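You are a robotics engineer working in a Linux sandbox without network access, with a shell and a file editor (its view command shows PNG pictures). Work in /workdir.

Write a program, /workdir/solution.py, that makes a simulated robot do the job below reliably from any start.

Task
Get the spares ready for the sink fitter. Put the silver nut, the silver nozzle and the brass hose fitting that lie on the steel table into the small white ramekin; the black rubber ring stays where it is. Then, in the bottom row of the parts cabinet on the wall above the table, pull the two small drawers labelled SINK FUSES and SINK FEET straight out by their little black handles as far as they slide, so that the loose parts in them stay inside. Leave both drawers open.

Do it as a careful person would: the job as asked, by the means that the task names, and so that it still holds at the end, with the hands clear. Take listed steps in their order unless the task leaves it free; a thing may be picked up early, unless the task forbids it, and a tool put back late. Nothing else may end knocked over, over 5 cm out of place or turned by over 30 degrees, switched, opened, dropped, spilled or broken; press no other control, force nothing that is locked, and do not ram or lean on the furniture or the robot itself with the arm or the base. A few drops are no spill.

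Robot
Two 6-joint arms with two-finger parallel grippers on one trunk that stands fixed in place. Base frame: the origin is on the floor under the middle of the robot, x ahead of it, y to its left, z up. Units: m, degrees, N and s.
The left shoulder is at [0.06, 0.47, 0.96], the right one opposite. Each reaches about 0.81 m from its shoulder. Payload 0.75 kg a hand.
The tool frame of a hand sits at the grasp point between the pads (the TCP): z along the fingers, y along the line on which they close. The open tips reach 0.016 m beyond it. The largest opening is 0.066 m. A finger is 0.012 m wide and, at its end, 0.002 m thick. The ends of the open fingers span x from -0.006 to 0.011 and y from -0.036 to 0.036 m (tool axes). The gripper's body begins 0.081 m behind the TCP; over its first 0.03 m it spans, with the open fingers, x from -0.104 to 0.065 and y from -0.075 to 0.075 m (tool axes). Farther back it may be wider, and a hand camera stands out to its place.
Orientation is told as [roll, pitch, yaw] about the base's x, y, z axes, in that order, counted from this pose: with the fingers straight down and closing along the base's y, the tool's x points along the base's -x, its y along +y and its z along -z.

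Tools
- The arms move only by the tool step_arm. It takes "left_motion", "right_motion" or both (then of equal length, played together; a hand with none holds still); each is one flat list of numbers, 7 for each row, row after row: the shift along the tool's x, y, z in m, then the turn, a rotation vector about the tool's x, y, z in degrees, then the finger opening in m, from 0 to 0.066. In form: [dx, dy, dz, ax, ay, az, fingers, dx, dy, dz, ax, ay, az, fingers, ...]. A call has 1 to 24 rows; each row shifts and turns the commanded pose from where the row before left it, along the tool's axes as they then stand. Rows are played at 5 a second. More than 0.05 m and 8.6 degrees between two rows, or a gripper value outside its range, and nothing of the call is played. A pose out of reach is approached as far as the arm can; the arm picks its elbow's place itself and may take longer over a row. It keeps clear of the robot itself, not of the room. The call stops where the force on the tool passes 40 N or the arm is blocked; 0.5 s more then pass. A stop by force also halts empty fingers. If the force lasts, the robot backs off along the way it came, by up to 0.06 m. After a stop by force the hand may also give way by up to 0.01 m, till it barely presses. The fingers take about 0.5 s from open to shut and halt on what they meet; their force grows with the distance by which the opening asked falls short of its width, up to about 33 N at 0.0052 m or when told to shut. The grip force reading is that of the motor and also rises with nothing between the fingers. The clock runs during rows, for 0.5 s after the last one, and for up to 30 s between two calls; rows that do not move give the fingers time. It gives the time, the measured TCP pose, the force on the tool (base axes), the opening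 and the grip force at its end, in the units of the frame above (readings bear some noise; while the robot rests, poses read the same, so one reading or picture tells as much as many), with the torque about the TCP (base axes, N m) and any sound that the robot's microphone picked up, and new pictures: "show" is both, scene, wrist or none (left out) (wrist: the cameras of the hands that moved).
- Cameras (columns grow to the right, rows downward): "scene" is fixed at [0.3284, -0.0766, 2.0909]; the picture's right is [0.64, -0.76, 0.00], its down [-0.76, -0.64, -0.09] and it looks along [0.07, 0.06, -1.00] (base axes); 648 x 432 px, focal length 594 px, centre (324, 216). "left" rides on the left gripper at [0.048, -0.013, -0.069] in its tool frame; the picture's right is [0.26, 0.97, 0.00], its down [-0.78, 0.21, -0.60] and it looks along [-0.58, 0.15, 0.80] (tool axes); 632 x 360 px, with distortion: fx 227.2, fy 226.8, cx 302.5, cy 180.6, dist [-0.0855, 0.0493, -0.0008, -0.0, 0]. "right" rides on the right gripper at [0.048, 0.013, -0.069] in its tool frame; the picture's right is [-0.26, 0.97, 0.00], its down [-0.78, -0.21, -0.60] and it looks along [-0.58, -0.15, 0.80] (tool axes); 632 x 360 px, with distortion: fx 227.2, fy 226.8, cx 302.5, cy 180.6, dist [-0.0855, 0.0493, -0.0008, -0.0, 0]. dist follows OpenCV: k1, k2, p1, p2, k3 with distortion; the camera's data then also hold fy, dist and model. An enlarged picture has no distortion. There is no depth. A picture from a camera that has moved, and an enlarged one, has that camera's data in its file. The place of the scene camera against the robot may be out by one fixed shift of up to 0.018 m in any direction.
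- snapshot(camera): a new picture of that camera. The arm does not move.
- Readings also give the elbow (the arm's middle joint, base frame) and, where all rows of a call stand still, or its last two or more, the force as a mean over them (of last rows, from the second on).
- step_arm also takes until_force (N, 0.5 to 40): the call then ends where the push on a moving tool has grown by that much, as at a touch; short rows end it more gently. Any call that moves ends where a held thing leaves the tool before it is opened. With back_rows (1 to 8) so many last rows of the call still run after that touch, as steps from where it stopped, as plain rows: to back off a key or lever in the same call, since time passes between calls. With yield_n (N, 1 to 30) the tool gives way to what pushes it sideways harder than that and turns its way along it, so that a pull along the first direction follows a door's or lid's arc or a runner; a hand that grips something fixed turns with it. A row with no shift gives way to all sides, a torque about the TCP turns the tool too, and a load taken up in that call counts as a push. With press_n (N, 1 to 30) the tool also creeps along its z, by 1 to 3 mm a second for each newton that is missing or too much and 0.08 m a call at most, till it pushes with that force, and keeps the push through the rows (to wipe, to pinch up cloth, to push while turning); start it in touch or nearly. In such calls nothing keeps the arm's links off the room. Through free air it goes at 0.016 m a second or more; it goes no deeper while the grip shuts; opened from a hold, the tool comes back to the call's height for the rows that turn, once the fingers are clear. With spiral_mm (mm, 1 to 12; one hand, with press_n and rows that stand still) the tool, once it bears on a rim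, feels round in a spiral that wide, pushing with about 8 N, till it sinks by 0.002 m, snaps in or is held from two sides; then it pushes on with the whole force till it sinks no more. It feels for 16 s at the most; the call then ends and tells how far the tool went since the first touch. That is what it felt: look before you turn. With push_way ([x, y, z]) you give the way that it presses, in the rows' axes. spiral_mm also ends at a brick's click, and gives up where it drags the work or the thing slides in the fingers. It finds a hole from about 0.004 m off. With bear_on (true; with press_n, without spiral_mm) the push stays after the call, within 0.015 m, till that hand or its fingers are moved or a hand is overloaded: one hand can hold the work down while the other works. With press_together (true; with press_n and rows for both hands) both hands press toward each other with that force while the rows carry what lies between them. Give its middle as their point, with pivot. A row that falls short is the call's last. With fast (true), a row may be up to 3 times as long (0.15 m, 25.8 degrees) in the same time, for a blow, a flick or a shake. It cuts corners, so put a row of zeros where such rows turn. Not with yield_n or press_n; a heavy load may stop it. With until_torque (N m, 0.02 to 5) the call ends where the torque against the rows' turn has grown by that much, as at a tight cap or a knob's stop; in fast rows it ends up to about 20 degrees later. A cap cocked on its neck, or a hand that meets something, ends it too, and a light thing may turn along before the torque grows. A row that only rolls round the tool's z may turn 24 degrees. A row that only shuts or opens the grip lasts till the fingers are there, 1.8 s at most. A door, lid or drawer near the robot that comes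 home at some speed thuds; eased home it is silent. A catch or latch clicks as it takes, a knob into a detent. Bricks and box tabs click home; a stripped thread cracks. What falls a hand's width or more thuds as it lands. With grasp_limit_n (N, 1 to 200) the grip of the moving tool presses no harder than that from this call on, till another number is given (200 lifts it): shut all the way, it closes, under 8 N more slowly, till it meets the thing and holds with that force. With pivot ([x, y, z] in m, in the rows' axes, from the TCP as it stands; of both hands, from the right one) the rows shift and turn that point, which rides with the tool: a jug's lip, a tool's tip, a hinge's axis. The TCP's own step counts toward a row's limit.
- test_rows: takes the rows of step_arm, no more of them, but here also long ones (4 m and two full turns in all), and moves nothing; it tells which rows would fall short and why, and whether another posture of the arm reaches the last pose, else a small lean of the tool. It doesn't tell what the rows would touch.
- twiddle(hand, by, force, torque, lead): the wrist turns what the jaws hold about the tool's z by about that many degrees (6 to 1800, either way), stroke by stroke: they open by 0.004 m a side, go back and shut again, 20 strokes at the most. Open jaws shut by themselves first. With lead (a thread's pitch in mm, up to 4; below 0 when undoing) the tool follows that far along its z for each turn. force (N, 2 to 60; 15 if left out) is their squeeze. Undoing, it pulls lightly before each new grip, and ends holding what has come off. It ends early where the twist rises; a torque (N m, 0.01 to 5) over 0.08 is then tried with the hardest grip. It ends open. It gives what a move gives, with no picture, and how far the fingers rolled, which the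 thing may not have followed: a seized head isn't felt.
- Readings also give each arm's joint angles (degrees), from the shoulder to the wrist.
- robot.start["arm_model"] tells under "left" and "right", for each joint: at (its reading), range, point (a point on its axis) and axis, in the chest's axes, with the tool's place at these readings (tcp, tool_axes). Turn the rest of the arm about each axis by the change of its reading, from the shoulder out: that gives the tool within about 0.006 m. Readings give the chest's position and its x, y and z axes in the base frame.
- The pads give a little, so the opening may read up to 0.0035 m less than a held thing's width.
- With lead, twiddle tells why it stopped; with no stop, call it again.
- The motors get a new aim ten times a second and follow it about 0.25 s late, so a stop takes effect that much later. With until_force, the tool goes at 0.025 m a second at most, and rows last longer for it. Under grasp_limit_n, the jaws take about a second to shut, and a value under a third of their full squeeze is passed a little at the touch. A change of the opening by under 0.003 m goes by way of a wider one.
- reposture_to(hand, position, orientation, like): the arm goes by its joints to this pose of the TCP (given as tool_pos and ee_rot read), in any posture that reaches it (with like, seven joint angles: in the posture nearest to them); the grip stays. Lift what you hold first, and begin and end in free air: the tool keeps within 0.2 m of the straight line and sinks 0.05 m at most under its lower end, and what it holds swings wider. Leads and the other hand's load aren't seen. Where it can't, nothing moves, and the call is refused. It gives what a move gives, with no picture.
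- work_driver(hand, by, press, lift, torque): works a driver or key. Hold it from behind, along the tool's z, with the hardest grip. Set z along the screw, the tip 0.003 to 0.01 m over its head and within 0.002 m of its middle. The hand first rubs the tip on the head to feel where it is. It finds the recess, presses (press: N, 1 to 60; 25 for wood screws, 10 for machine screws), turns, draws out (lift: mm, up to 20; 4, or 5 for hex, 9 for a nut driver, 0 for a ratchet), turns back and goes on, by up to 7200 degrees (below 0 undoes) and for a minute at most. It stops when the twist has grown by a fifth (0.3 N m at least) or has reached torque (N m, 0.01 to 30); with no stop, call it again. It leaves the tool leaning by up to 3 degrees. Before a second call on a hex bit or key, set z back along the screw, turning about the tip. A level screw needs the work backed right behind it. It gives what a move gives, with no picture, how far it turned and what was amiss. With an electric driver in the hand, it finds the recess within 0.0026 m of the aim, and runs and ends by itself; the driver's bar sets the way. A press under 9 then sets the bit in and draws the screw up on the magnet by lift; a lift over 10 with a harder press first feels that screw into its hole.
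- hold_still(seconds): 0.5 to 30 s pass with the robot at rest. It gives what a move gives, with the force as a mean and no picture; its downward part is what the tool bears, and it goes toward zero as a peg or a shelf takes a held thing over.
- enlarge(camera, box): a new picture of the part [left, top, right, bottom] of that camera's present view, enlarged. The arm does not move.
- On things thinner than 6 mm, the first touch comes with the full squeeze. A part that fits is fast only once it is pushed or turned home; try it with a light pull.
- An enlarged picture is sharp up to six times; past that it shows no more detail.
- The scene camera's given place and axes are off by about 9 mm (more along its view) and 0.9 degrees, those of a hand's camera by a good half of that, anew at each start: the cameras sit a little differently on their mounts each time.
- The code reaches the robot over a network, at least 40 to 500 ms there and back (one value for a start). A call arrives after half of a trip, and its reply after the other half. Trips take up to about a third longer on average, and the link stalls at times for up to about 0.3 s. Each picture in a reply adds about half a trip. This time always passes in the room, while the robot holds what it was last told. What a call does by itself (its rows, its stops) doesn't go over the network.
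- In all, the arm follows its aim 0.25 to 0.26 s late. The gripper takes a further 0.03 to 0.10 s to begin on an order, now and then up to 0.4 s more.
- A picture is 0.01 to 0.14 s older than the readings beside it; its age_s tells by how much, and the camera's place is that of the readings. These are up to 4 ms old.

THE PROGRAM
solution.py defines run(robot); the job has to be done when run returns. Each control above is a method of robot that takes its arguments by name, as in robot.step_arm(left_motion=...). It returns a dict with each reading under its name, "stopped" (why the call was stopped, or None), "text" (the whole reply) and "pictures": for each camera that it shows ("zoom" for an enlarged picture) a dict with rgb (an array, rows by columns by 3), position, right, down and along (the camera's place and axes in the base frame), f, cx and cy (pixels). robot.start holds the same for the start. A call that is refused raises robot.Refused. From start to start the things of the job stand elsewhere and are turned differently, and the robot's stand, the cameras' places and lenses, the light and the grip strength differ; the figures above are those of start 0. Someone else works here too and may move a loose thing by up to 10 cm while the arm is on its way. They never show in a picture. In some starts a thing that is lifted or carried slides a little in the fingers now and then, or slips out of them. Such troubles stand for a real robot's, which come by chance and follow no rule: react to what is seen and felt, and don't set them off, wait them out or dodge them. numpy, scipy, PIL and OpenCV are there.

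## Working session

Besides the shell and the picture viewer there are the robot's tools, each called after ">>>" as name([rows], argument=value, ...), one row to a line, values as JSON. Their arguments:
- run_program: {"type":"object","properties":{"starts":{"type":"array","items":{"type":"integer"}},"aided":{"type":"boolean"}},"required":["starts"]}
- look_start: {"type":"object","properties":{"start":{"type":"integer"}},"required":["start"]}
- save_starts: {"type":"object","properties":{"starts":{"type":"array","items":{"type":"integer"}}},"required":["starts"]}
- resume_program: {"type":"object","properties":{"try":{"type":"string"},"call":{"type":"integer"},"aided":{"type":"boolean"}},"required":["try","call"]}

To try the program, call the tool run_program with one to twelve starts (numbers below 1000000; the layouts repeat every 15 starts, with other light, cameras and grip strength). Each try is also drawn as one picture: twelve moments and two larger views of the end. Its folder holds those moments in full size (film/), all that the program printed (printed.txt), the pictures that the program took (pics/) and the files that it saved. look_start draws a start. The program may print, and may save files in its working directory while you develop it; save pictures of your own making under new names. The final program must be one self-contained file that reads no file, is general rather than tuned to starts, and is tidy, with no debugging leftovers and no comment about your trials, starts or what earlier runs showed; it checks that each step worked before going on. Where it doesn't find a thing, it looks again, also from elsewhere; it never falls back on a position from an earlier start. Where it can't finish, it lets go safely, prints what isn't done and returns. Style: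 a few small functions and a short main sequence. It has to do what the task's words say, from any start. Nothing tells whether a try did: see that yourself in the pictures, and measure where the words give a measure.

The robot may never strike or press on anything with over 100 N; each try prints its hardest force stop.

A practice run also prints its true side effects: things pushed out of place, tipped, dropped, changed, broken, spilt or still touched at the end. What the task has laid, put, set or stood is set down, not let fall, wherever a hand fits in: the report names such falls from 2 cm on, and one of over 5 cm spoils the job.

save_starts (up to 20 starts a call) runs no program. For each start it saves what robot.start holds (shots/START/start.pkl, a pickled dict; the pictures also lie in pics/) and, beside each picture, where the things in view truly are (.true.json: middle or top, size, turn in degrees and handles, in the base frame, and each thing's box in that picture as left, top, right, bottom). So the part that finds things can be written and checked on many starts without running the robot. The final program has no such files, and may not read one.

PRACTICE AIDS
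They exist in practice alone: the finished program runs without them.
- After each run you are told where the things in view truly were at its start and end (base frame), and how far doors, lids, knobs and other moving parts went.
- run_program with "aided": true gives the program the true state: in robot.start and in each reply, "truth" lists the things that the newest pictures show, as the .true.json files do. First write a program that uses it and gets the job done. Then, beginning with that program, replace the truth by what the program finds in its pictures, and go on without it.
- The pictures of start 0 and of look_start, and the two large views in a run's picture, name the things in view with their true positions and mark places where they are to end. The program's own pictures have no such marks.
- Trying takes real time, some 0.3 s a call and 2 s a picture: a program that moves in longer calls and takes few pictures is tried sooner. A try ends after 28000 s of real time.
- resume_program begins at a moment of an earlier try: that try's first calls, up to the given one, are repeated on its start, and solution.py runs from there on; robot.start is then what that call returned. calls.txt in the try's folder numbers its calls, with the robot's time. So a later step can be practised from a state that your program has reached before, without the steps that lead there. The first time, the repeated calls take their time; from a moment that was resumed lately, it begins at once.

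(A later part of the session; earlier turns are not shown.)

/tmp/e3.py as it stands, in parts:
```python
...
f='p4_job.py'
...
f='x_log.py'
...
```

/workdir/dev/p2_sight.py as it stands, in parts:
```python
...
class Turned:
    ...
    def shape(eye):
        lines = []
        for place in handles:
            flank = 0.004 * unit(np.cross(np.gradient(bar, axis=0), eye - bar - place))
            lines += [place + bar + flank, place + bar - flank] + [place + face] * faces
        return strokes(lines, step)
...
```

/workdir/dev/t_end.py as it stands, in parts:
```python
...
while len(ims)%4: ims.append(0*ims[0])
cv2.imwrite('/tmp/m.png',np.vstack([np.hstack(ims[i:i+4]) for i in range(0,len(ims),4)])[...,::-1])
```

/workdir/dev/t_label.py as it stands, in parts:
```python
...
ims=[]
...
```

>>> run_program(starts=[663,664,665,666,667,668,669,670])

```text
start 663: the program ran to its end; ended at 481 s after 241 calls; force stops 0; side effects: none; picture: runs/038_start663/film.png
truly, at the start (base frame, m): wash arm nut middle [0.467, 0.086, 0.888], turned 168.0 degrees; ramekin middle [0.573, 0.156, 0.901], turned 89.0 degrees; rinse nozzle middle [0.5, 0.039, 0.892], turned 34.0 degrees; hose tail middle [0.442, -0.062, 0.899], turned 152.0 degrees; sink fuses drawer middle [0.618, -0.148, 1.223], slid to -0.0 (shut 0.0, open 0.13); sink feet drawer middle [0.544, -0.222, 1.223], slid to -0.0 (shut 0.0, open 0.13); measuring jug middle [0.408, 0.691, 0.945], turned 45.0 degrees; sponge middle [0.53, 0.629, 0.896]
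truly, at the end (base frame, m): wash arm nut middle [0.584, 0.143, 0.894], turned -179.0 degrees; ramekin middle [0.571, 0.152, 0.901], turned 88.0 degrees; rinse nozzle middle [0.56, 0.165, 0.898], turned 36.0 degrees; hose tail middle [0.556, 0.141, 0.905], turned -165.0 degrees; sink fuses drawer middle [0.526, -0.056, 1.223], slid to 0.13 (shut 0.0, open 0.13); sink feet drawer middle [0.452, -0.13, 1.223], slid to 0.13 (shut 0.0, open 0.13); levelling foot middle [0.437, -0.102, 1.23], turned 59.0 degrees; cartridge fuse middle [0.511, -0.028, 1.227], turned -170.0 degrees
truly, parts that move: sink fuses drawer slides from 0 (shut) to 130 (open) mm: -0 at the start, -0 to 130 on the way, 130 at the end; sink feet drawer slides from 0 (shut) to 130 (open) mm: -0 at the start, -0 to 130 on the way, 130 at the end; sink tails drawer slides from 0 (shut) to 130 (open) mm: 0 at the start, 0 to 0 on the way, 0 at the end; sink seals drawer slides from 0 (shut) to 130 (open) mm: 0 at the start, 0 to 0 on the way, 0 at the end; sink nuts drawer slides from 0 (shut) to 130 (open) mm: -0 at the start, -0 to -0 on the way, -0 at the end; glass tails drawer slides from 0 (shut) to 130 (open) mm: 0 at the start, 0 to 0 on the way, 0 at the end; glass fuses drawer slides from 0 (shut) to 130 (open) mm: -0 at the start, -0 to -0 on the way, -0 at the end; glass seals drawer slides from 0 (shut) to 130 (open) mm: 0 at the start, 0 to 0 on the way, 0 at the end
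All done.

start 664: the program ran to its end; ended at 373 s after 255 calls; force stops 0; side effects: none; picture: runs/038_start664/film.png
truly, at the start (base frame, m): wash arm nut middle [0.433, -0.065, 0.888], turned -118.0 degrees; ramekin middle [0.562, 0.056, 0.901], turned 39.0 degrees; rinse nozzle middle [0.527, -0.047, 0.892], turned -101.0 degrees; hose tail middle [0.658, -0.051, 0.899], turned -172.0 degrees; sink fuses drawer middle [0.653, -0.183, 1.223], slid to -0.0 (shut 0.0, open 0.13); sink feet drawer middle [0.579, -0.257, 1.223], slid to -0.0 (shut 0.0, open 0.13); glass feet drawer middle [0.579, -0.257, 1.308], slid to 0.0 (shut 0.0, open 0.13); measuring jug middle [0.443, 0.655, 0.945], turned 45.0 degrees; glass fuses drawer middle [0.653, -0.183, 1.308], slid to -0.0 (shut 0.0, open 0.13); pot feet drawer middle [0.579, -0.257, 1.393], slid to -0.0 (shut 0.0, open 0.13); sponge middle [0.566, 0.594, 0.896]; sink tails drawer middle [0.728, -0.109, 1.223], slid to 0.0 (shut 0.0, open 0.13); pot fuses drawer middle [0.653, -0.183, 1.393], slid to -0.0 (shut 0.0, open 0.13); glass tails drawer middle [0.728, -0.109, 1.308], slid to 0.0 (shut 0.0, open 0.13)
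truly, at the end (base frame, m): wash arm nut middle [0.574, 0.052, 0.894], turned -104.0 degrees; ramekin middle [0.563, 0.057, 0.901], turned 37.0 degrees; rinse nozzle middle [0.547, 0.044, 0.898], turned -100.0 degrees; hose tail middle [0.553, 0.073, 0.905], turned -161.0 degrees; sink fuses drawer middle [0.562, -0.091, 1.223], slid to 0.13 (shut 0.0, open 0.13); sink feet drawer middle [0.487, -0.166, 1.223], slid to 0.13 (shut 0.0, open 0.13); levelling foot middle [0.472, -0.137, 1.23], turned 59.0 degrees
truly, parts that move: sink fuses drawer slides from 0 (shut) to 130 (open) mm: -0 at the start, -0 to 130 on the way, 130 at the end; sink feet drawer slides from 0 (shut) to 130 (open) mm: -0 at the start, -0 to 130 on the way, 130 at the end; glass feet drawer slides from 0 (shut) to 130 (open) mm: 0 at the start, 0 to 0 on the way, 0 at the end; glass fuses drawer slides from 0 (shut) to 130 (open) mm: -0 at the start, -0 to -0 on the way, -0 at the end; pot feet drawer slides from 0 (shut) to 130 (open) mm: -0 at the start, -0 to -0 on the way, -0 at the end; sink tails drawer slides from 0 (shut) to 130 (open) mm: 0 at the start, 0 to 0 on the way, 0 at the end; pot fuses drawer slides from 0 (shut) to 130 (open) mm: -0 at the start, -0 to -0 on the way, -0 at the end; glass tails drawer slides from 0 (shut) to 130 (open) mm: 0 at the start, 0 to 0 on the way, 0 at the end
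All done.

start 665: the program ran to its end; ended at 446 s after 238 calls; force stops 0; side effects: none; picture: runs/038_start665/film.png
truly, at the start (base frame, m): wash arm nut middle [0.344, -0.102, 0.888], turned 46.0 degrees; ramekin middle [0.635, 0.023, 0.901], turned 132.0 degrees; rinse nozzle middle [0.556, -0.059, 0.892], turned 87.0 degrees; hose tail middle [0.443, -0.073, 0.899], turned 161.0 degrees; sink fuses drawer middle [0.618, -0.148, 1.223], slid to -0.0 (shut 0.0, open 0.13); sink feet drawer middle [0.544, -0.222, 1.223], slid to -0.0 (shut 0.0, open 0.13); can crusher ram middle [0.349, -0.448, 1.201], slid to 0.0 (shut 0.0, open 0.112); measuring jug middle [0.408, 0.691, 0.945], turned 45.0 degrees; sponge middle [0.53, 0.629, 0.896]; glass feet drawer middle [0.544, -0.222, 1.308], slid to 0.0 (shut 0.0, open 0.13)
truly, at the end (base frame, m): wash arm nut middle [0.645, 0.019, 0.894], turned 66.0 degrees; ramekin middle [0.635, 0.024, 0.901], turned 132.0 degrees; rinse nozzle middle [0.625, 0.042, 0.898], turned 90.0 degrees; hose tail middle [0.614, 0.017, 0.909], turned -173.0 degrees; sink fuses drawer middle [0.526, -0.056, 1.223], slid to 0.13 (shut 0.0, open 0.13); sink feet drawer middle [0.452, -0.13, 1.223], slid to 0.13 (shut 0.0, open 0.13); can crusher ram middle [0.349, -0.448, 1.201], slid to 0.0 (shut 0.0, open 0.112); levelling foot middle [0.437, -0.102, 1.23], turned 59.0 degrees
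truly, parts that move: sink fuses drawer slides from 0 (shut) to 130 (open) mm: -0 at the start, -0 to 130 on the way, 130 at the end; sink feet drawer slides from 0 (shut) to 130 (open) mm: -0 at the start, -0 to 130 on the way, 130 at the end; can crusher ram slides from 0 (shut) to 112 (open) mm: 0 at the start, 0 to 0 on the way, 0 at the end; glass feet drawer slides from 0 (shut) to 130 (open) mm: 0 at the start, 0 to 0 on the way, 0 at the end; sink seals drawer slides from 0 (shut) to 130 (open) mm: 0 at the start, 0 to 0 on the way, 0 at the end; sink tails drawer slides from 0 (shut) to 130 (open) mm: 0 at the start, 0 to 0 on the way, 0 at the end; sink nuts drawer slides from 0 (shut) to 130 (open) mm: -0 at the start, -0 to -0 on the way, -0 at the end; glass seals drawer slides from 0 (shut) to 130 (open) mm: 0 at the start, 0 to 0 on the way, 0 at the end
All done.

start 666: the program ran to its end; ended at 364 s after 225 calls; force stops 0; side effects: none; picture: runs/038_start666/film.png
truly, at the start (base frame, m): wash arm nut middle [0.426, -0.12, 0.888], turned -110.0 degrees; ramekin middle [0.636, 0.015, 0.901], turned -51.0 degrees; rinse nozzle middle [0.519, 0.001, 0.892], turned -94.0 degrees; hose tail middle [0.495, -0.048, 0.899], turned 81.0 degrees; sink fuses drawer middle [0.689, -0.219, 1.223], slid to -0.0 (shut 0.0, open 0.13); sink feet drawer middle [0.615, -0.293, 1.223], slid to -0.0 (shut 0.0, open 0.13); can crusher ram middle [0.419, -0.518, 1.201], slid to 0.0 (shut 0.0, open 0.112); measuring jug middle [0.479, 0.62, 0.945], turned 45.0 degrees; glass feet drawer middle [0.615, -0.293, 1.308], slid to 0.0 (shut 0.0, open 0.13); sponge middle [0.601, 0.559, 0.896]; pot feet drawer middle [0.615, -0.293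, 1.393], slid to -0.0 (shut 0.0, open 0.13); levelling foot middle [0.584, -0.28, 1.485], turned -158.0 degrees
truly, at the end (base frame, m): wash arm nut middle [0.647, 0.012, 0.894], turned -89.0 degrees; ramekin middle [0.636, 0.015, 0.901], turned -51.0 degrees; rinse nozzle middle [0.625, 0.029, 0.896], turned 147.0 degrees; hose tail middle [0.617, -0.001, 0.908], turned 79.0 degrees; sink fuses drawer middle [0.597, -0.127, 1.223], slid to 0.13 (shut 0.0, open 0.13); sink feet drawer middle [0.523, -0.201, 1.223], slid to 0.13 (shut 0.0, open 0.13); levelling foot middle [0.508, -0.172, 1.23], turned 59.0 degrees; can crusher ram middle [0.419, -0.518, 1.201], slid to 0.0 (shut 0.0, open 0.112)
truly, parts that move: sink fuses drawer slides from 0 (shut) to 130 (open) mm: -0 at the start, -0 to 130 on the way, 130 at the end; sink feet drawer slides from 0 (shut) to 130 (open) mm: -0 at the start, -0 to 130 on the way, 130 at the end; can crusher ram slides from 0 (shut) to 112 (open) mm: 0 at the start, 0 to 0 on the way, 0 at the end; glass feet drawer slides from 0 (shut) to 130 (open) mm: 0 at the start, 0 to 0 on the way, 0 at the end; pot feet drawer slides from 0 (shut) to 130 (open) mm: -0 at the start, -0 to -0 on the way, -0 at the end; sink seals drawer slides from 0 (shut) to 130 (open) mm: 0 at the start, 0 to 0 on the way, 0 at the end; sink tails drawer slides from 0 (shut) to 130 (open) mm: 0 at the start, 0 to 0 on the way, 0 at the end; sink nuts drawer slides from 0 (shut) to 130 (open) mm: -0 at the start, -0 to -0 on the way, -0 at the end
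All done.

start 667: the program ran to its end; ended at 561 s after 309 calls; force stops 0; side effects: none; picture: runs/038_start667/film.png
truly, at the start (base frame, m): wash arm nut middle [0.532, 0.076, 0.888], turned 160.0 degrees; ramekin middle [0.669, 0.139, 0.901], turned -44.0 degrees; rinse nozzle middle [0.465, -0.03, 0.892], turned -114.0 degrees; hose tail middle [0.646, -0.046, 0.899], turned 56.0 degrees; sink fuses drawer middle [0.618, -0.148, 1.223], slid to -0.0 (shut 0.0, open 0.13); sink feet drawer middle [0.544, -0.222, 1.223], slid to -0.0 (shut 0.0, open 0.13); measuring jug middle [0.408, 0.691, 0.945], turned 45.0 degrees; sponge middle [0.53, 0.629, 0.896]; can crusher ram middle [0.349, -0.448, 1.201], slid to 0.0 (shut 0.0, open 0.112)
truly, at the end (base frame, m): wash arm nut middle [0.682, 0.135, 0.894], turned 167.0 degrees; ramekin middle [0.669, 0.141, 0.901], turned -46.0 degrees; rinse nozzle middle [0.652, 0.155, 0.898], turned -93.0 degrees; hose tail middle [0.654, 0.131, 0.905], turned 77.0 degrees; sink fuses drawer middle [0.526, -0.056, 1.223], slid to 0.13 (shut 0.0, open 0.13); sink feet drawer middle [0.452, -0.13, 1.223], slid to 0.13 (shut 0.0, open 0.13); can crusher ram middle [0.349, -0.448, 1.201], slid to 0.0 (shut 0.0, open 0.112); levelling foot middle [0.437, -0.102, 1.23], turned 59.0 degrees; cartridge fuse middle [0.511, -0.028, 1.227], turned -170.0 degrees
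truly, parts that move: sink fuses drawer slides from 0 (shut) to 130 (open) mm: -0 at the start, -0 to 130 on the way, 130 at the end; sink feet drawer slides from 0 (shut) to 130 (open) mm: -0 at the start, -0 to 130 on the way, 130 at the end; can crusher ram slides from 0 (shut) to 112 (open) mm: 0 at the start, 0 to 0 on the way, 0 at the end; sink seals drawer slides from 0 (shut) to 130 (open) mm: 0 at the start, 0 to 0 on the way, 0 at the end; sink nuts drawer slides from 0 (shut) to 130 (open) mm: -0 at the start, -0 to -0 on the way, -0 at the end; sink tails drawer slides from 0 (shut) to 130 (open) mm: 0 at the start, 0 to 0 on the way, 0 at the end; sink nozzles drawer slides from 0 (shut) to 130 (open) mm: 0 at the start, 0 to 0 on the way, 0 at the end; glass seals drawer slides from 0 (shut) to 130 (open) mm: 0 at the start, 0 to 0 on the way, 0 at the end
All done.

start 668: the program ran to its end; ended at 413 s after 227 calls; force stops 0; side effects: none; picture: runs/038_start668/film.png
truly, at the start (base frame, m): wash arm nut middle [0.545, -0.151, 0.888], turned 67.0 degrees; ramekin middle [0.578, -0.052, 0.901], turned 175.0 degrees; rinse nozzle middle [0.49, 0.049, 0.892], turned 18.0 degrees; hose tail middle [0.444, -0.061, 0.899], turned -34.0 degrees; sink fuses drawer middle [0.618, -0.148, 1.223], slid to -0.0 (shut 0.0, open 0.13); sink feet drawer middle [0.544, -0.222, 1.223], slid to -0.0 (shut 0.0, open 0.13); measuring jug middle [0.408, 0.691, 0.945], turned 45.0 degrees; sponge middle [0.53, 0.629, 0.896]; can crusher ram middle [0.349, -0.448, 1.201], slid to 0.0 (shut 0.0, open 0.112)
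truly, at the end (base frame, m): ramekin middle [0.581, -0.052, 0.901], turned 173.0 degrees; hose tail middle [0.566, -0.043, 0.905], turned -26.0 degrees; sink fuses drawer middle [0.526, -0.056, 1.223], slid to 0.13 (shut 0.0, open 0.13); sink feet drawer middle [0.452, -0.13, 1.223], slid to 0.13 (shut 0.0, open 0.13); can crusher ram middle [0.349, -0.448, 1.201], slid to 0.0 (shut 0.0, open 0.112); levelling foot middle [0.437, -0.102, 1.23], turned 59.0 degrees; cartridge fuse middle [0.511, -0.028, 1.227], turned -170.0 degrees
truly, parts that move: sink fuses drawer slides from 0 (shut) to 130 (open) mm: -0 at the start, -0 to 130 on the way, 130 at the end; sink feet drawer slides from 0 (shut) to 130 (open) mm: -0 at the start, -0 to 130 on the way, 130 at the end; can crusher ram slides from 0 (shut) to 112 (open) mm: 0 at the start, 0 to 0 on the way, 0 at the end; sink tails drawer slides from 0 (shut) to 130 (open) mm: 0 at the start, 0 to 0 on the way, 0 at the end; sink seals drawer slides from 0 (shut) to 130 (open) mm: 0 at the start, 0 to 0 on the way, 0 at the end; glass fuses drawer slides from 0 (shut) to 130 (open) mm: -0 at the start, -0 to -0 on the way, -0 at the end; glass tails drawer slides from 0 (shut) to 130 (open) mm: 0 at the start, 0 to 0 on the way, 0 at the end; glass feet drawer slides from 0 (shut) to 130 (open) mm: 0 at the start, 0 to 0 on the way, 0 at the end
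All done.

start 669: the program ran to its end; ended at 606 s after 287 calls; force stops 0; side effects: none; picture: runs/038_start669/film.png
truly, at the start (base frame, m): wash arm nut middle [0.508, -0.057, 0.888], turned 20.0 degrees; ramekin middle [0.643, 0.072, 0.901], turned -101.0 degrees; rinse nozzle middle [0.579, -0.039, 0.892], turned -123.0 degrees; hose tail middle [0.615, -0.088, 0.899], turned 115.0 degrees; sink fuses drawer middle [0.689, -0.219, 1.223], slid to -0.0 (shut 0.0, open 0.13); sink feet drawer middle [0.615, -0.293, 1.223], slid to -0.0 (shut 0.0, open 0.13); can crusher ram middle [0.419, -0.518, 1.201], slid to 0.0 (shut 0.0, open 0.112); measuring jug middle [0.479, 0.62, 0.945], turned 45.0 degrees; glass feet drawer middle [0.615, -0.293, 1.308], slid to 0.0 (shut 0.0, open 0.13); sponge middle [0.601, 0.559, 0.896]; pot feet drawer middle [0.615, -0.293, 1.393], slid to -0.0 (shut 0.0, open 0.13)
truly, at the end (base frame, m): wash arm nut middle [0.659, 0.069, 0.894], turned 47.0 degrees; ramekin middle [0.643, 0.074, 0.901], turned -101.0 degrees; rinse nozzle middle [0.633, 0.063, 0.902], turned -108.0 degrees; hose tail middle [0.639, 0.091, 0.905], turned 132.0 degrees; sink fuses drawer middle [0.597, -0.127, 1.223], slid to 0.13 (shut 0.0, open 0.13); sink feet drawer middle [0.523, -0.201, 1.223], slid to 0.13 (shut 0.0, open 0.13); levelling foot middle [0.508, -0.172, 1.23], turned 59.0 degrees
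truly, parts that move: sink fuses drawer slides from 0 (shut) to 130 (open) mm: -0 at the start, -0 to 130 on the way, 130 at the end; sink feet drawer slides from 0 (shut) to 130 (open) mm: -0 at the start, -0 to 130 on the way, 130 at the end; can crusher ram slides from 0 (shut) to 112 (open) mm: 0 at the start, 0 to 0 on the way, 0 at the end; glass feet drawer slides from 0 (shut) to 130 (open) mm: 0 at the start, 0 to 0 on the way, 0 at the end; pot feet drawer slides from 0 (shut) to 130 (open) mm: -0 at the start, -0 to -0 on the way, -0 at the end; sink seals drawer slides from 0 (shut) to 130 (open) mm: 0 at the start, 0 to 0 on the way, 0 at the end; sink tails drawer slides from 0 (shut) to 130 (open) mm: 0 at the start, 0 to 0 on the way, 0 at the end; sink nuts drawer slides from 0 (shut) to 130 (open) mm: -0 at the start, -0 to -0 on the way, -0 at the end
All done.

start 670: the program ran to its end; ended at 426 s after 229 calls; force stops 0; side effects: none; picture: runs/038_start670/film.png
truly, at the start (base frame, m): wash arm nut middle [0.437, 0.016, 0.888], turned 58.0 degrees; ramekin middle [0.554, 0.112, 0.901], turned -137.0 degrees; rinse nozzle middle [0.54, -0.003, 0.892], turned -13.0 degrees; hose tail middle [0.472, -0.059, 0.899], turned -166.0 degrees; sink fuses drawer middle [0.618, -0.148, 1.223], slid to -0.0 (shut 0.0, open 0.13); sink feet drawer middle [0.544, -0.222, 1.223], slid to -0.0 (shut 0.0, open 0.13); measuring jug middle [0.408, 0.691, 0.945], turned 45.0 degrees; sponge middle [0.53, 0.629, 0.896]
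truly, at the end (base frame, m): wash arm nut middle [0.567, 0.106, 0.894], turned 73.0 degrees; ramekin middle [0.553, 0.111, 0.901], turned -137.0 degrees; rinse nozzle middle [0.536, 0.125, 0.898], turned -6.0 degrees; hose tail middle [0.54, 0.097, 0.905], turned 161.0 degrees; sink fuses drawer middle [0.526, -0.056, 1.223], slid to 0.13 (shut 0.0, open 0.13); sink feet drawer middle [0.452, -0.13, 1.223], slid to 0.13 (shut 0.0, open 0.13); levelling foot middle [0.437, -0.102, 1.23], turned 59.0 degrees; cartridge fuse middle [0.511, -0.028, 1.227], turned -170.0 degrees
truly, parts that move: sink fuses drawer slides from 0 (shut) to 130 (open) mm: -0 at the start, -0 to 130 on the way, 130 at the end; sink feet drawer slides from 0 (shut) to 130 (open) mm: -0 at the start, -0 to 130 on the way, 130 at the end; sink tails drawer slides from 0 (shut) to 130 (open) mm: 0 at the start, 0 to 0 on the way, 0 at the end; sink seals drawer slides from 0 (shut) to 130 (open) mm: 0 at the start, 0 to 0 on the way, 0 at the end; glass tails drawer slides from 0 (shut) to 130 (open) mm: 0 at the start, 0 to 0 on the way, 0 at the end; glass fuses drawer slides from 0 (shut) to 130 (open) mm: -0 at the start, -0 to -0 on the way, -0 at the end; sink nuts drawer slides from 0 (shut) to 130 (open) mm: -0 at the start, -0 to -0 on the way, -0 at the end; glass seals drawer slides from 0 (shut) to 130 (open) mm: 0 at the start, 0 to 0 on the way, 0 at the end
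All done.
```

```bash
cd /workdir; ls runs/038_start668/pics | grep -v json | tr '\n' ' '; ls runs/038_start668/film
```

```text
000_left.png 000_right.png 000_scene.png 004_zoom.png 007_zoom.png 008_scene.png 009_zoom.png 010_zoom.png 011_zoom.png 012_zoom.png 013_zoom.png 014_zoom.png 015_zoom.png 016_zoom.png 020_zoom.png 024_zoom.png 025_zoom.png 030_zoom.png 033_zoom.png 038_zoom.png 043_scene.png 044_zoom.png 045_zoom.png 046_zoom.png 047_zoom.png 048_zoom.png 049_zoom.png 050_zoom.png 051_zoom.png 056_zoom.png 057_zoom.png 061_zoom.png 070_scene.png 071_zoom.png 072_zoom.png 073_zoom.png 074_zoom.png 075_zoom.png 076_zoom.png 077_zoom.png 078_zoom.png 082_zoom.png 086_zoom.png 090_zoom.png 093_zoom.png 098_zoom.png 100_scene.png 101_zoom.png 102_zoom.png 103_zoom.png 104_zoom.png 105_zoom.png 106_zoom.png 107_zoom.png 108_zoom.png 112_zoom.png 113_zoom.png 116_zoom.png 127_scene.png 128_zoom.png 129_zoom.png 130_zoom.png 131_zoom.png 132_zoom.png 133_zoom.png 134_zoom.png 135_zoom.png 139_zoom.png 142_zoom.png 146_zoom.png 149_zoom.png 152_zoom.png 154_scene.png 155_zoom.png 156_zoom.png 157_zoom.png 158_zoom.png 159_zoom.png 160_zoom.png 161_zoom.png 162_zoom.png 166_zoom.png 167_zoom.png 170_zoom.png 178_scene.png 179_zoom.png 180_zoom.png 181_zoom.png 182_zoom.png 183_zoom.png 184_zoom.png 185_zoom.png 186_zoom.png 192_zoom.png 193_zoom.png 194_zoom.png 196_zoom.png 197_zoom.png 200_zoom.png 201_zoom.png 204_zoom.png 206_zoom.png 208_zoom.png 227_zoom.png 228_zoom.png 232_zoom.png 234_zoom.png 236_zoom.png 252_zoom.png 253_zoom.png 00_0s.png
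01_38s.png
02_57s.png
03_78s.png
04_97s.png
05_130s.png
06_148s.png
07_183s.png
08_227s.png
09_293s.png
10_346s.png
11_413s.png
```

View /workdir/runs/038_start668/film.png

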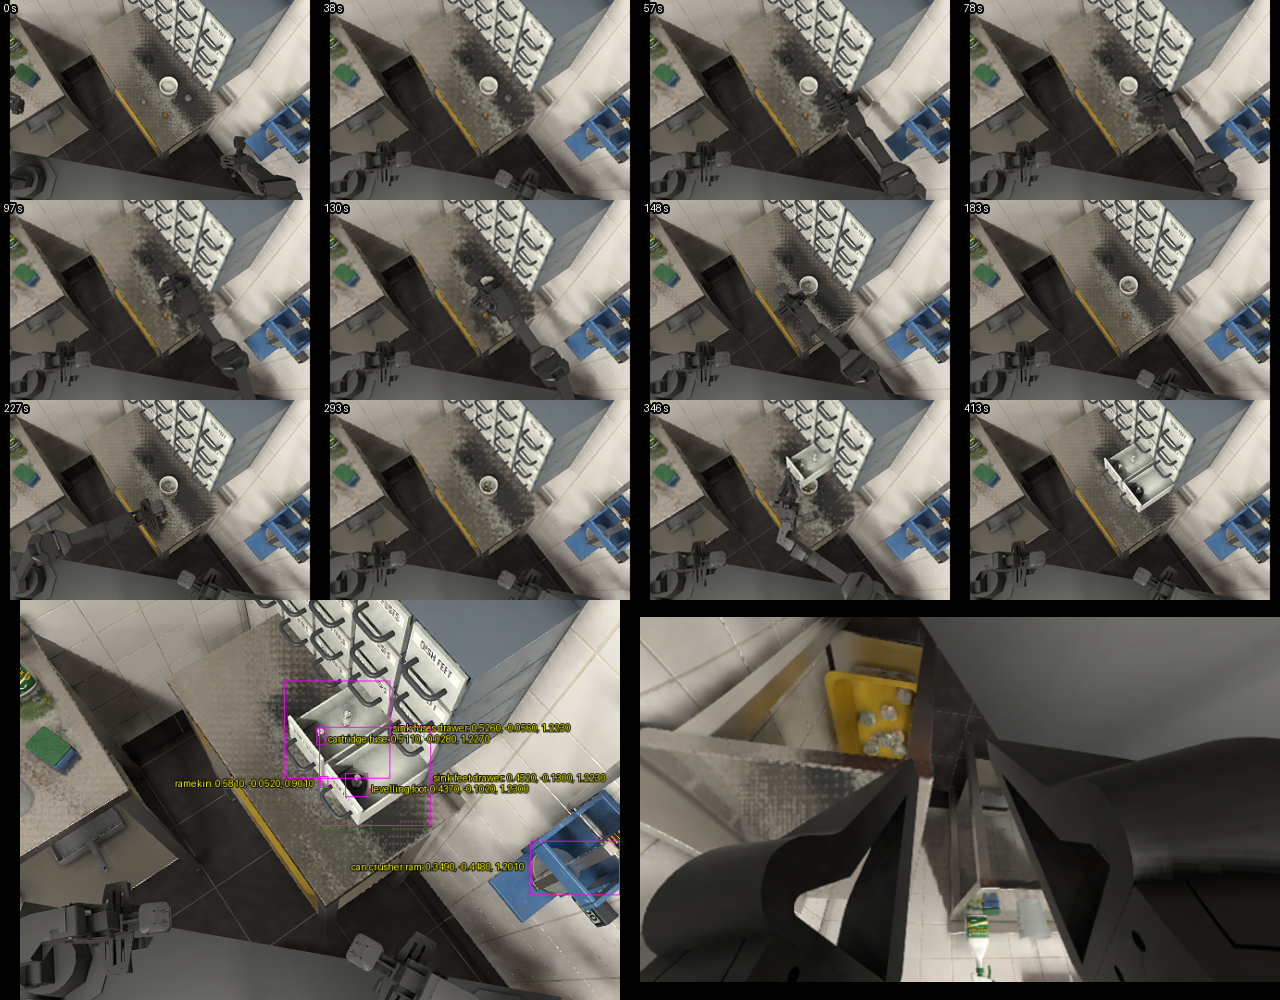

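```bash
cd /workdir; cat > dev/t_last.py <<'E'
# montage of the zoom tiles of the last table survey of a plain run
import sys,glob,cv2,numpy as np,json
rows=[]
for d in sys.argv[1:]:
    last=max(int(f.split('/')[-1][:3]) for f in glob.glob(f'/workdir/runs/{d}/pics/*_scene.png')); ims=[]
    for k in range(last+1,last+12):
        im=cv2.imread(f'/workdir/runs/{d}/pics/{k:03d}_zoom.png')
        if im is None or im.shape[:2]!=(432,648): break
        ims.append(cv2.resize(im,(432,288)))
    while len(ims)%3: ims.append(0*ims[0])
    cv2.putText(ims[0],d,(4,18),0,.6,(0,255,255),1)
    rows+=[np.hstack(ims[i:i+3]) for i in range(0,len(ims),3)]
cv2.imwrite('/tmp/m.png',np.vstack(rows))
E
python3 dev/t_last.py 038_start668
```

```text
[ WARN:0@0.089] global loadsave.cpp:275 findDecoder imread_('/workdir/runs/038_start668/pics/187_zoom.png'): can't open/read file: check file path/integrity
```

View /tmp/m.png

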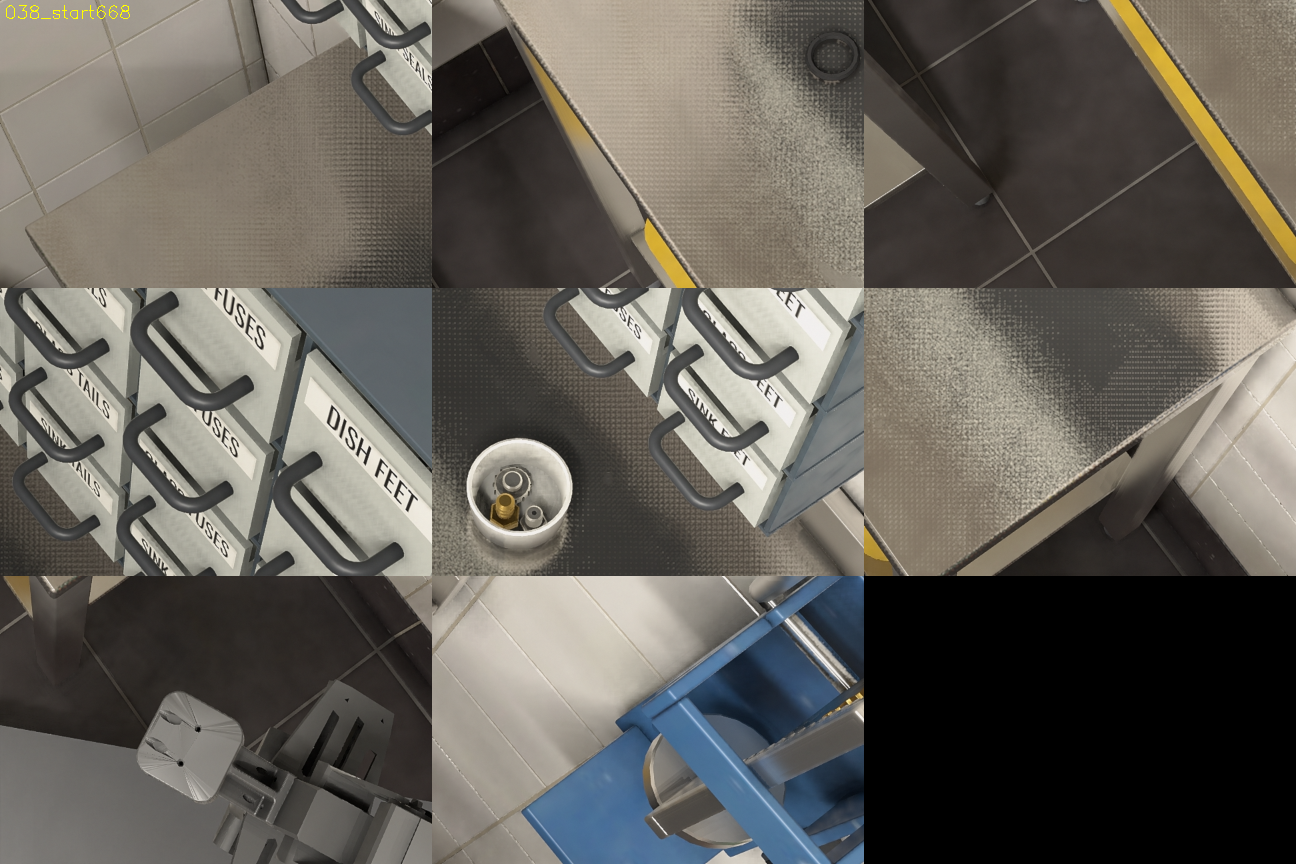

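>>> run_program(starts=[671,672,673,674,675,676,677,678])

```text
start 671: the program ran to its end; ended at 365 s after 226 calls; force stops 0; side effects: none; picture: runs/039_start671/film.png
truly, at the start (base frame, m): wash arm nut middle [0.445, -0.163, 0.888], turned 114.0 degrees; ramekin middle [0.66, -0.045, 0.901], turned -179.0 degrees; rinse nozzle middle [0.54, -0.021, 0.892], turned -13.0 degrees; hose tail middle [0.503, 0.038, 0.899], turned -9.0 degrees; sink fuses drawer middle [0.653, -0.183, 1.223], slid to -0.0 (shut 0.0, open 0.13); sink feet drawer middle [0.579, -0.257, 1.223], slid to -0.0 (shut 0.0, open 0.13); can crusher ram middle [0.384, -0.483, 1.201], slid to 0.0 (shut 0.0, open 0.112); glass feet drawer middle [0.579, -0.257, 1.308], slid to 0.0 (shut 0.0, open 0.13); measuring jug middle [0.443, 0.655, 0.945], turned 45.0 degrees; glass fuses drawer middle [0.653, -0.183, 1.308], slid to -0.0 (shut 0.0, open 0.13); pot feet drawer middle [0.579, -0.257, 1.393], slid to -0.0 (shut 0.0, open 0.13); sponge middle [0.566, 0.594, 0.896]; sink tails drawer middle [0.728, -0.109, 1.223], slid to 0.0 (shut 0.0, open 0.13); pot fuses drawer middle [0.653, -0.183, 1.393], slid to -0.0 (shut 0.0, open 0.13); glass tails drawer middle [0.728, -0.109, 1.308], slid to 0.0 (shut 0.0, open 0.13)
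truly, at the end (base frame, m): wash arm nut middle [0.669, -0.041, 0.894], turned 90.0 degrees; ramekin middle [0.661, -0.045, 0.901], turned -179.0 degrees; rinse nozzle middle [0.645, -0.055, 0.898], turned -20.0 degrees; hose tail middle [0.668, -0.069, 0.91], turned -18.0 degrees; sink fuses drawer middle [0.562, -0.091, 1.223], slid to 0.13 (shut 0.0, open 0.13); sink feet drawer middle [0.487, -0.166, 1.223], slid to 0.13 (shut 0.0, open 0.13); levelling foot middle [0.473, -0.137, 1.23], turned 59.0 degrees; can crusher ram middle [0.384, -0.483, 1.201], slid to 0.0 (shut 0.0, open 0.112)
truly, parts that move: sink fuses drawer slides from 0 (shut) to 130 (open) mm: -0 at the start, -0 to 130 on the way, 130 at the end; sink feet drawer slides from 0 (shut) to 130 (open) mm: -0 at the start, -0 to 130 on the way, 130 at the end; can crusher ram slides from 0 (shut) to 112 (open) mm: 0 at the start, 0 to 0 on the way, 0 at the end; glass feet drawer slides from 0 (shut) to 130 (open) mm: 0 at the start, 0 to 0 on the way, 0 at the end; glass fuses drawer slides from 0 (shut) to 130 (open) mm: -0 at the start, -0 to -0 on the way, -0 at the end; pot feet drawer slides from 0 (shut) to 130 (open) mm: -0 at the start, -0 to -0 on the way, -0 at the end; sink tails drawer slides from 0 (shut) to 130 (open) mm: 0 at the start, 0 to 0 on the way, 0 at the end; pot fuses drawer slides from 0 (shut) to 130 (open) mm: -0 at the start, -0 to -0 on the way, -0 at the end
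All done.

start 672: the program ran to its end; ended at 375 s after 230 calls; force stops 0; side effects: none; picture: runs/039_start672/film.png
truly, at the start (base frame, m): wash arm nut middle [0.461, -0.218, 0.888], turned 13.0 degrees; ramekin middle [0.485, 0.047, 0.901], turned -18.0 degrees; rinse nozzle middle [0.45, -0.1, 0.892], turned -170.0 degrees; hose tail middle [0.629, -0.122, 0.899], turned -136.0 degrees; sink fuses drawer middle [0.618, -0.148, 1.223], slid to -0.0 (shut 0.0, open 0.13); sink feet drawer middle [0.544, -0.222, 1.223], slid to -0.0 (shut 0.0, open 0.13); measuring jug middle [0.408, 0.691, 0.945], turned 45.0 degrees; sponge middle [0.53, 0.629, 0.896]
truly, at the end (base frame, m): wash arm nut middle [0.507, -0.028, 0.894], turned 16.0 degrees; ramekin middle [0.493, -0.034, 0.901], turned -21.0 degrees; rinse nozzle middle [0.487, -0.051, 0.898], turned -159.0 degrees; hose tail middle [0.474, -0.031, 0.905], turned -123.0 degrees; sink fuses drawer middle [0.526, -0.056, 1.223], slid to 0.13 (shut 0.0, open 0.13); sink feet drawer middle [0.452, -0.13, 1.223], slid to 0.13 (shut 0.0, open 0.13); levelling foot middle [0.437, -0.102, 1.23], turned 59.0 degrees; cartridge fuse middle [0.511, -0.028, 1.227], turned -170.0 degrees
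truly, parts that move: sink fuses drawer slides from 0 (shut) to 130 (open) mm: -0 at the start, -0 to 130 on the way, 130 at the end; sink feet drawer slides from 0 (shut) to 130 (open) mm: -0 at the start, -0 to 130 on the way, 130 at the end; sink tails drawer slides from 0 (shut) to 130 (open) mm: 0 at the start, 0 to 0 on the way, 0 at the end; glass fuses drawer slides from 0 (shut) to 130 (open) mm: -0 at the start, -0 to -0 on the way, -0 at the end; sink seals drawer slides from 0 (shut) to 130 (open) mm: 0 at the start, 0 to 0 on the way, 0 at the end; glass feet drawer slides from 0 (shut) to 130 (open) mm: 0 at the start, 0 to 0 on the way, 0 at the end; glass tails drawer slides from 0 (shut) to 130 (open) mm: 0 at the start, 0 to 0 on the way, 0 at the end; glass seals drawer slides from 0 (shut) to 130 (open) mm: 0 at the start, 0 to 0 on the way, 0 at the end
All done.

start 673: the program ran to its end; ended at 489 s after 222 calls; force stops 0; side effects: none; picture: runs/039_start673/film.png
truly, at the start (base frame, m): wash arm nut middle [0.377, -0.142, 0.888], turned 21.0 degrees; ramekin middle [0.67, -0.047, 0.901], turned -65.0 degrees; rinse nozzle middle [0.521, -0.002, 0.892], turned 30.0 degrees; hose tail middle [0.598, -0.153, 0.899], turned -169.0 degrees; sink fuses drawer middle [0.653, -0.183, 1.223], slid to -0.0 (shut 0.0, open 0.13); sink feet drawer middle [0.579, -0.257, 1.223], slid to -0.0 (shut 0.0, open 0.13); can crusher ram middle [0.384, -0.483, 1.201], slid to 0.0 (shut 0.0, open 0.112); glass feet drawer middle [0.579, -0.257, 1.308], slid to 0.0 (shut 0.0, open 0.13); measuring jug middle [0.443, 0.655, 0.945], turned 45.0 degrees; glass fuses drawer middle [0.653, -0.183, 1.308], slid to -0.0 (shut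 0.0, open 0.13); pot feet drawer middle [0.579, -0.257, 1.393], slid to -0.0 (shut 0.0, open 0.13); sponge middle [0.566, 0.594, 0.896]; sink tails drawer middle [0.728, -0.109, 1.223], slid to 0.0 (shut 0.0, open 0.13); pot fuses drawer middle [0.653, -0.183, 1.393], slid to -0.0 (shut 0.0, open 0.13); glass tails drawer middle [0.728, -0.109, 1.308], slid to 0.0 (shut 0.0, open 0.13)
truly, at the end (base frame, m): ramekin middle [0.67, -0.048, 0.901], turned -65.0 degrees; hose tail middle [0.652, -0.046, 0.905], turned -165.0 degrees; sink fuses drawer middle [0.562, -0.091, 1.223], slid to 0.13 (shut 0.0, open 0.13); sink feet drawer middle [0.487, -0.166, 1.223], slid to 0.13 (shut 0.0, open 0.13); levelling foot middle [0.473, -0.137, 1.23], turned 59.0 degrees; can crusher ram middle [0.384, -0.483, 1.201], slid to 0.0 (shut 0.0, open 0.112)
truly, parts that move: sink fuses drawer slides from 0 (shut) to 130 (open) mm: -0 at the start, -0 to 130 on the way, 130 at the end; sink feet drawer slides from 0 (shut) to 130 (open) mm: -0 at the start, -0 to 130 on the way, 130 at the end; can crusher ram slides from 0 (shut) to 112 (open) mm: 0 at the start, 0 to 0 on the way, 0 at the end; glass feet drawer slides from 0 (shut) to 130 (open) mm: 0 at the start, 0 to 0 on the way, 0 at the end; glass fuses drawer slides from 0 (shut) to 130 (open) mm: -0 at the start, -0 to -0 on the way, -0 at the end; pot feet drawer slides from 0 (shut) to 130 (open) mm: -0 at the start, -0 to -0 on the way, -0 at the end; sink tails drawer slides from 0 (shut) to 130 (open) mm: 0 at the start, 0 to 0 on the way, 0 at the end; pot fuses drawer slides from 0 (shut) to 130 (open) mm: -0 at the start, -0 to -0 on the way, -0 at the end
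All done.

start 674: the program ran to its end; ended at 384 s after 242 calls; force stops 0; side effects: none; picture: runs/039_start674/film.png
truly, at the start (base frame, m): wash arm nut middle [0.421, -0.151, 0.888], turned -136.0 degrees; ramekin middle [0.564, 0.015, 0.901], turned 48.0 degrees; rinse nozzle middle [0.494, -0.127, 0.892], turned 121.0 degrees; hose tail middle [0.348, -0.095, 0.899], turned 177.0 degrees; sink fuses drawer middle [0.618, -0.148, 1.223], slid to -0.0 (shut 0.0, open 0.13); sink feet drawer middle [0.544, -0.222, 1.223], slid to -0.0 (shut 0.0, open 0.13); measuring jug middle [0.408, 0.691, 0.945], turned 45.0 degrees; sponge middle [0.53, 0.629, 0.896]; can crusher ram middle [0.349, -0.448, 1.201], slid to 0.0 (shut 0.0, open 0.112)
truly, at the end (base frame, m): wash arm nut middle [0.577, 0.023, 0.894], turned -137.0 degrees; ramekin middle [0.564, 0.014, 0.901], turned 46.0 degrees; rinse nozzle middle [0.564, 0.0, 0.898], turned 112.0 degrees; hose tail middle [0.548, 0.025, 0.905], turned -161.0 degrees; sink fuses drawer middle [0.526, -0.056, 1.223], slid to 0.13 (shut 0.0, open 0.13); sink feet drawer middle [0.452, -0.13, 1.223], slid to 0.13 (shut 0.0, open 0.13); can crusher ram middle [0.349, -0.448, 1.201], slid to 0.0 (shut 0.0, open 0.112); levelling foot middle [0.437, -0.102, 1.23], turned 59.0 degrees; cartridge fuse middle [0.511, -0.028, 1.227], turned -170.0 degrees
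truly, parts that move: sink fuses drawer slides from 0 (shut) to 130 (open) mm: -0 at the start, -0 to 130 on the way, 130 at the end; sink feet drawer slides from 0 (shut) to 130 (open) mm: -0 at the start, -0 to 130 on the way, 130 at the end; can crusher ram slides from 0 (shut) to 112 (open) mm: 0 at the start, 0 to 0 on the way, 0 at the end; sink tails drawer slides from 0 (shut) to 130 (open) mm: 0 at the start, 0 to 0 on the way, 0 at the end; sink seals drawer slides from 0 (shut) to 130 (open) mm: 0 at the start, 0 to 0 on the way, 0 at the end; glass fuses drawer slides from 0 (shut) to 130 (open) mm: -0 at the start, -0 to -0 on the way, -0 at the end; glass tails drawer slides from 0 (shut) to 130 (open) mm: 0 at the start, 0 to 0 on the way, 0 at the end; glass feet drawer slides from 0 (shut) to 130 (open) mm: 0 at the start, 0 to 0 on the way, 0 at the end
All done.

start 675: the program ran to its end; ended at 380 s after 259 calls; force stops 0; side effects: none; picture: runs/039_start675/film.png
truly, at the start (base frame, m): wash arm nut middle [0.391, -0.103, 0.888], turned 12.0 degrees; ramekin middle [0.607, 0.069, 0.901], turned 56.0 degrees; rinse nozzle middle [0.543, 0.163, 0.892], turned 50.0 degrees; hose tail middle [0.52, -0.115, 0.899], turned 121.0 degrees; sink fuses drawer middle [0.618, -0.148, 1.223], slid to -0.0 (shut 0.0, open 0.13); sink feet drawer middle [0.544, -0.222, 1.223], slid to -0.0 (shut 0.0, open 0.13); measuring jug middle [0.408, 0.691, 0.945], turned 45.0 degrees; sponge middle [0.53, 0.629, 0.896]; can crusher ram middle [0.349, -0.448, 1.201], slid to 0.0 (shut 0.0, open 0.112)
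truly, at the end (base frame, m): wash arm nut middle [0.622, 0.062, 0.894], turned 44.0 degrees; ramekin middle [0.607, 0.069, 0.901], turned 55.0 degrees; rinse nozzle middle [0.602, 0.08, 0.898], turned 24.0 degrees; hose tail middle [0.594, 0.057, 0.905], turned 114.0 degrees; sink fuses drawer middle [0.526, -0.056, 1.223], slid to 0.13 (shut 0.0, open 0.13); sink feet drawer middle [0.452, -0.13, 1.223], slid to 0.13 (shut 0.0, open 0.13); can crusher ram middle [0.349, -0.448, 1.201], slid to 0.0 (shut 0.0, open 0.112); levelling foot middle [0.437, -0.102, 1.23], turned 59.0 degrees; cartridge fuse middle [0.511, -0.028, 1.227], turned -170.0 degrees
truly, parts that move: sink fuses drawer slides from 0 (shut) to 130 (open) mm: -0 at the start, -0 to 130 on the way, 130 at the end; sink feet drawer slides from 0 (shut) to 130 (open) mm: -0 at the start, -0 to 130 on the way, 130 at the end; can crusher ram slides from 0 (shut) to 112 (open) mm: 0 at the start, 0 to 0 on the way, 0 at the end; sink seals drawer slides from 0 (shut) to 130 (open) mm: 0 at the start, 0 to 0 on the way, 0 at the end; sink nuts drawer slides from 0 (shut) to 130 (open) mm: -0 at the start, -0 to -0 on the way, -0 at the end; sink tails drawer slides from 0 (shut) to 130 (open) mm: 0 at the start, 0 to 0 on the way, 0 at the end; glass seals drawer slides from 0 (shut) to 130 (open) mm: 0 at the start, 0 to 0 on the way, 0 at the end; glass nuts drawer slides from 0 (shut) to 130 (open) mm: -0 at the start, -0 to -0 on the way, -0 at the end
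All done.

start 676: the program ran to its end; ended at 484 s after 232 calls; force stops 0; side effects: none; picture: runs/039_start676/film.png
truly, at the start (base frame, m): wash arm nut middle [0.386, -0.024, 0.888], turned 113.0 degrees; ramekin middle [0.524, 0.064, 0.901], turned 97.0 degrees; rinse nozzle middle [0.46, -0.185, 0.892], turned -100.0 degrees; hose tail middle [0.544, -0.122, 0.899], turned 106.0 degrees; sink fuses drawer middle [0.618, -0.148, 1.223], slid to -0.0 (shut 0.0, open 0.13); sink feet drawer middle [0.544, -0.222, 1.223], slid to -0.0 (shut 0.0, open 0.13); measuring jug middle [0.408, 0.691, 0.945], turned 45.0 degrees; sponge middle [0.53, 0.629, 0.896]
truly, at the end (base frame, m): wash arm nut middle [0.538, 0.055, 0.894], turned 128.0 degrees; ramekin middle [0.524, 0.063, 0.901], turned 96.0 degrees; rinse nozzle middle [0.524, 0.079, 0.898], turned -81.0 degrees; hose tail middle [0.508, 0.054, 0.905], turned 121.0 degrees; sink fuses drawer middle [0.526, -0.056, 1.223], slid to 0.13 (shut 0.0, open 0.13); sink feet drawer middle [0.452, -0.13, 1.223], slid to 0.13 (shut 0.0, open 0.13); levelling foot middle [0.437, -0.102, 1.23], turned 59.0 degrees; cartridge fuse middle [0.511, -0.028, 1.227], turned -170.0 degrees
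truly, parts that move: sink fuses drawer slides from 0 (shut) to 130 (open) mm: -0 at the start, -0 to 130 on the way, 130 at the end; sink feet drawer slides from 0 (shut) to 130 (open) mm: -0 at the start, -0 to 130 on the way, 130 at the end; sink tails drawer slides from 0 (shut) to 130 (open) mm: 0 at the start, 0 to 0 on the way, 0 at the end; glass fuses drawer slides from 0 (shut) to 130 (open) mm: -0 at the start, -0 to -0 on the way, -0 at the end; sink seals drawer slides from 0 (shut) to 130 (open) mm: 0 at the start, 0 to 0 on the way, 0 at the end; glass feet drawer slides from 0 (shut) to 130 (open) mm: 0 at the start, 0 to 0 on the way, 0 at the end; glass tails drawer slides from 0 (shut) to 130 (open) mm: 0 at the start, 0 to 0 on the way, 0 at the end; glass seals drawer slides from 0 (shut) to 130 (open) mm: 0 at the start, 0 to 0 on the way, 0 at the end
All done.

start 677: the program ran to its end; ended at 453 s after 244 calls; force stops 0; side effects: none; picture: runs/039_start677/film.png
truly, at the start (base frame, m): wash arm nut middle [0.373, -0.091, 0.888], turned 32.0 degrees; ramekin middle [0.664, -0.107, 0.901], turned 38.0 degrees; rinse nozzle middle [0.421, -0.001, 0.892], turned 86.0 degrees; hose tail middle [0.501, -0.164, 0.899], turned 147.0 degrees; sink fuses drawer middle [0.618, -0.148, 1.223], slid to -0.0 (shut 0.0, open 0.13); sink feet drawer middle [0.544, -0.222, 1.223], slid to -0.0 (shut 0.0, open 0.13); measuring jug middle [0.408, 0.691, 0.945], turned 45.0 degrees; sponge middle [0.53, 0.629, 0.896]; can crusher ram middle [0.349, -0.448, 1.201], slid to 0.0 (shut 0.0, open 0.112)
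truly, at the end (base frame, m): wash arm nut middle [0.68, -0.101, 0.894], turned 2.0 degrees; ramekin middle [0.665, -0.107, 0.901], turned 37.0 degrees; rinse nozzle middle [0.656, -0.089, 0.898], turned 70.0 degrees; hose tail middle [0.657, -0.122, 0.905], turned 134.0 degrees; sink fuses drawer middle [0.526, -0.056, 1.223], slid to 0.13 (shut 0.0, open 0.13); sink feet drawer middle [0.452, -0.13, 1.223], slid to 0.13 (shut 0.0, open 0.13); can crusher ram middle [0.349, -0.448, 1.201], slid to 0.0 (shut 0.0, open 0.112); levelling foot middle [0.437, -0.102, 1.23], turned 59.0 degrees; cartridge fuse middle [0.511, -0.028, 1.227], turned -170.0 degrees
truly, parts that move: sink fuses drawer slides from 0 (shut) to 130 (open) mm: -0 at the start, -0 to 130 on the way, 130 at the end; sink feet drawer slides from 0 (shut) to 130 (open) mm: -0 at the start, -0 to 130 on the way, 130 at the end; can crusher ram slides from 0 (shut) to 112 (open) mm: 0 at the start, 0 to 0 on the way, 0 at the end; sink tails drawer slides from 0 (shut) to 130 (open) mm: 0 at the start, 0 to 0 on the way, 0 at the end; sink seals drawer slides from 0 (shut) to 130 (open) mm: 0 at the start, 0 to 0 on the way, 0 at the end; glass fuses drawer slides from 0 (shut) to 130 (open) mm: -0 at the start, -0 to -0 on the way, -0 at the end; glass tails drawer slides from 0 (shut) to 130 (open) mm: 0 at the start, 0 to 0 on the way, 0 at the end; glass feet drawer slides from 0 (shut) to 130 (open) mm: 0 at the start, 0 to 0 on the way, 0 at the end
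All done.

start 678: the program ran to its end; ended at 339 s after 217 calls; force stops 0; side effects: none; picture: runs/039_start678/film.png
truly, at the start (base frame, m): wash arm nut middle [0.467, 0.086, 0.888], turned 168.0 degrees; ramekin middle [0.573, 0.156, 0.901], turned 89.0 degrees; rinse nozzle middle [0.5, 0.039, 0.892], turned 34.0 degrees; hose tail middle [0.442, -0.062, 0.899], turned 152.0 degrees; sink fuses drawer middle [0.618, -0.148, 1.223], slid to -0.0 (shut 0.0, open 0.13); sink feet drawer middle [0.544, -0.222, 1.223], slid to -0.0 (shut 0.0, open 0.13); measuring jug middle [0.408, 0.691, 0.945], turned 45.0 degrees; sponge middle [0.53, 0.629, 0.896]; can crusher ram middle [0.349, -0.448, 1.201], slid to 0.0 (shut 0.0, open 0.112)
truly, at the end (base frame, m): wash arm nut middle [0.588, 0.147, 0.894], turned -179.0 degrees; ramekin middle [0.574, 0.154, 0.901], turned 89.0 degrees; rinse nozzle middle [0.56, 0.167, 0.898], turned 36.0 degrees; hose tail middle [0.558, 0.143, 0.905], turned -165.0 degrees; sink fuses drawer middle [0.526, -0.056, 1.223], slid to 0.13 (shut 0.0, open 0.13); sink feet drawer middle [0.452, -0.13, 1.223], slid to 0.13 (shut 0.0, open 0.13); can crusher ram middle [0.349, -0.448, 1.201], slid to 0.0 (shut 0.0, open 0.112); levelling foot middle [0.437, -0.101, 1.23], turned 59.0 degrees; cartridge fuse middle [0.511, -0.028, 1.227], turned -170.0 degrees
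truly, parts that move: sink fuses drawer slides from 0 (shut) to 130 (open) mm: -0 at the start, -0 to 130 on the way, 130 at the end; sink feet drawer slides from 0 (shut) to 130 (open) mm: -0 at the start, -0 to 130 on the way, 130 at the end; can crusher ram slides from 0 (shut) to 112 (open) mm: 0 at the start, 0 to 0 on the way, 0 at the end; sink tails drawer slides from 0 (shut) to 130 (open) mm: 0 at the start, 0 to 0 on the way, 0 at the end; sink seals drawer slides from 0 (shut) to 130 (open) mm: 0 at the start, 0 to 0 on the way, 0 at the end; glass tails drawer slides from 0 (shut) to 130 (open) mm: 0 at the start, 0 to 0 on the way, 0 at the end; glass fuses drawer slides from 0 (shut) to 130 (open) mm: -0 at the start, -0 to -0 on the way, -0 at the end; glass seals drawer slides from 0 (shut) to 130 (open) mm: 0 at the start, 0 to 0 on the way, 0 at the end
All done.
```

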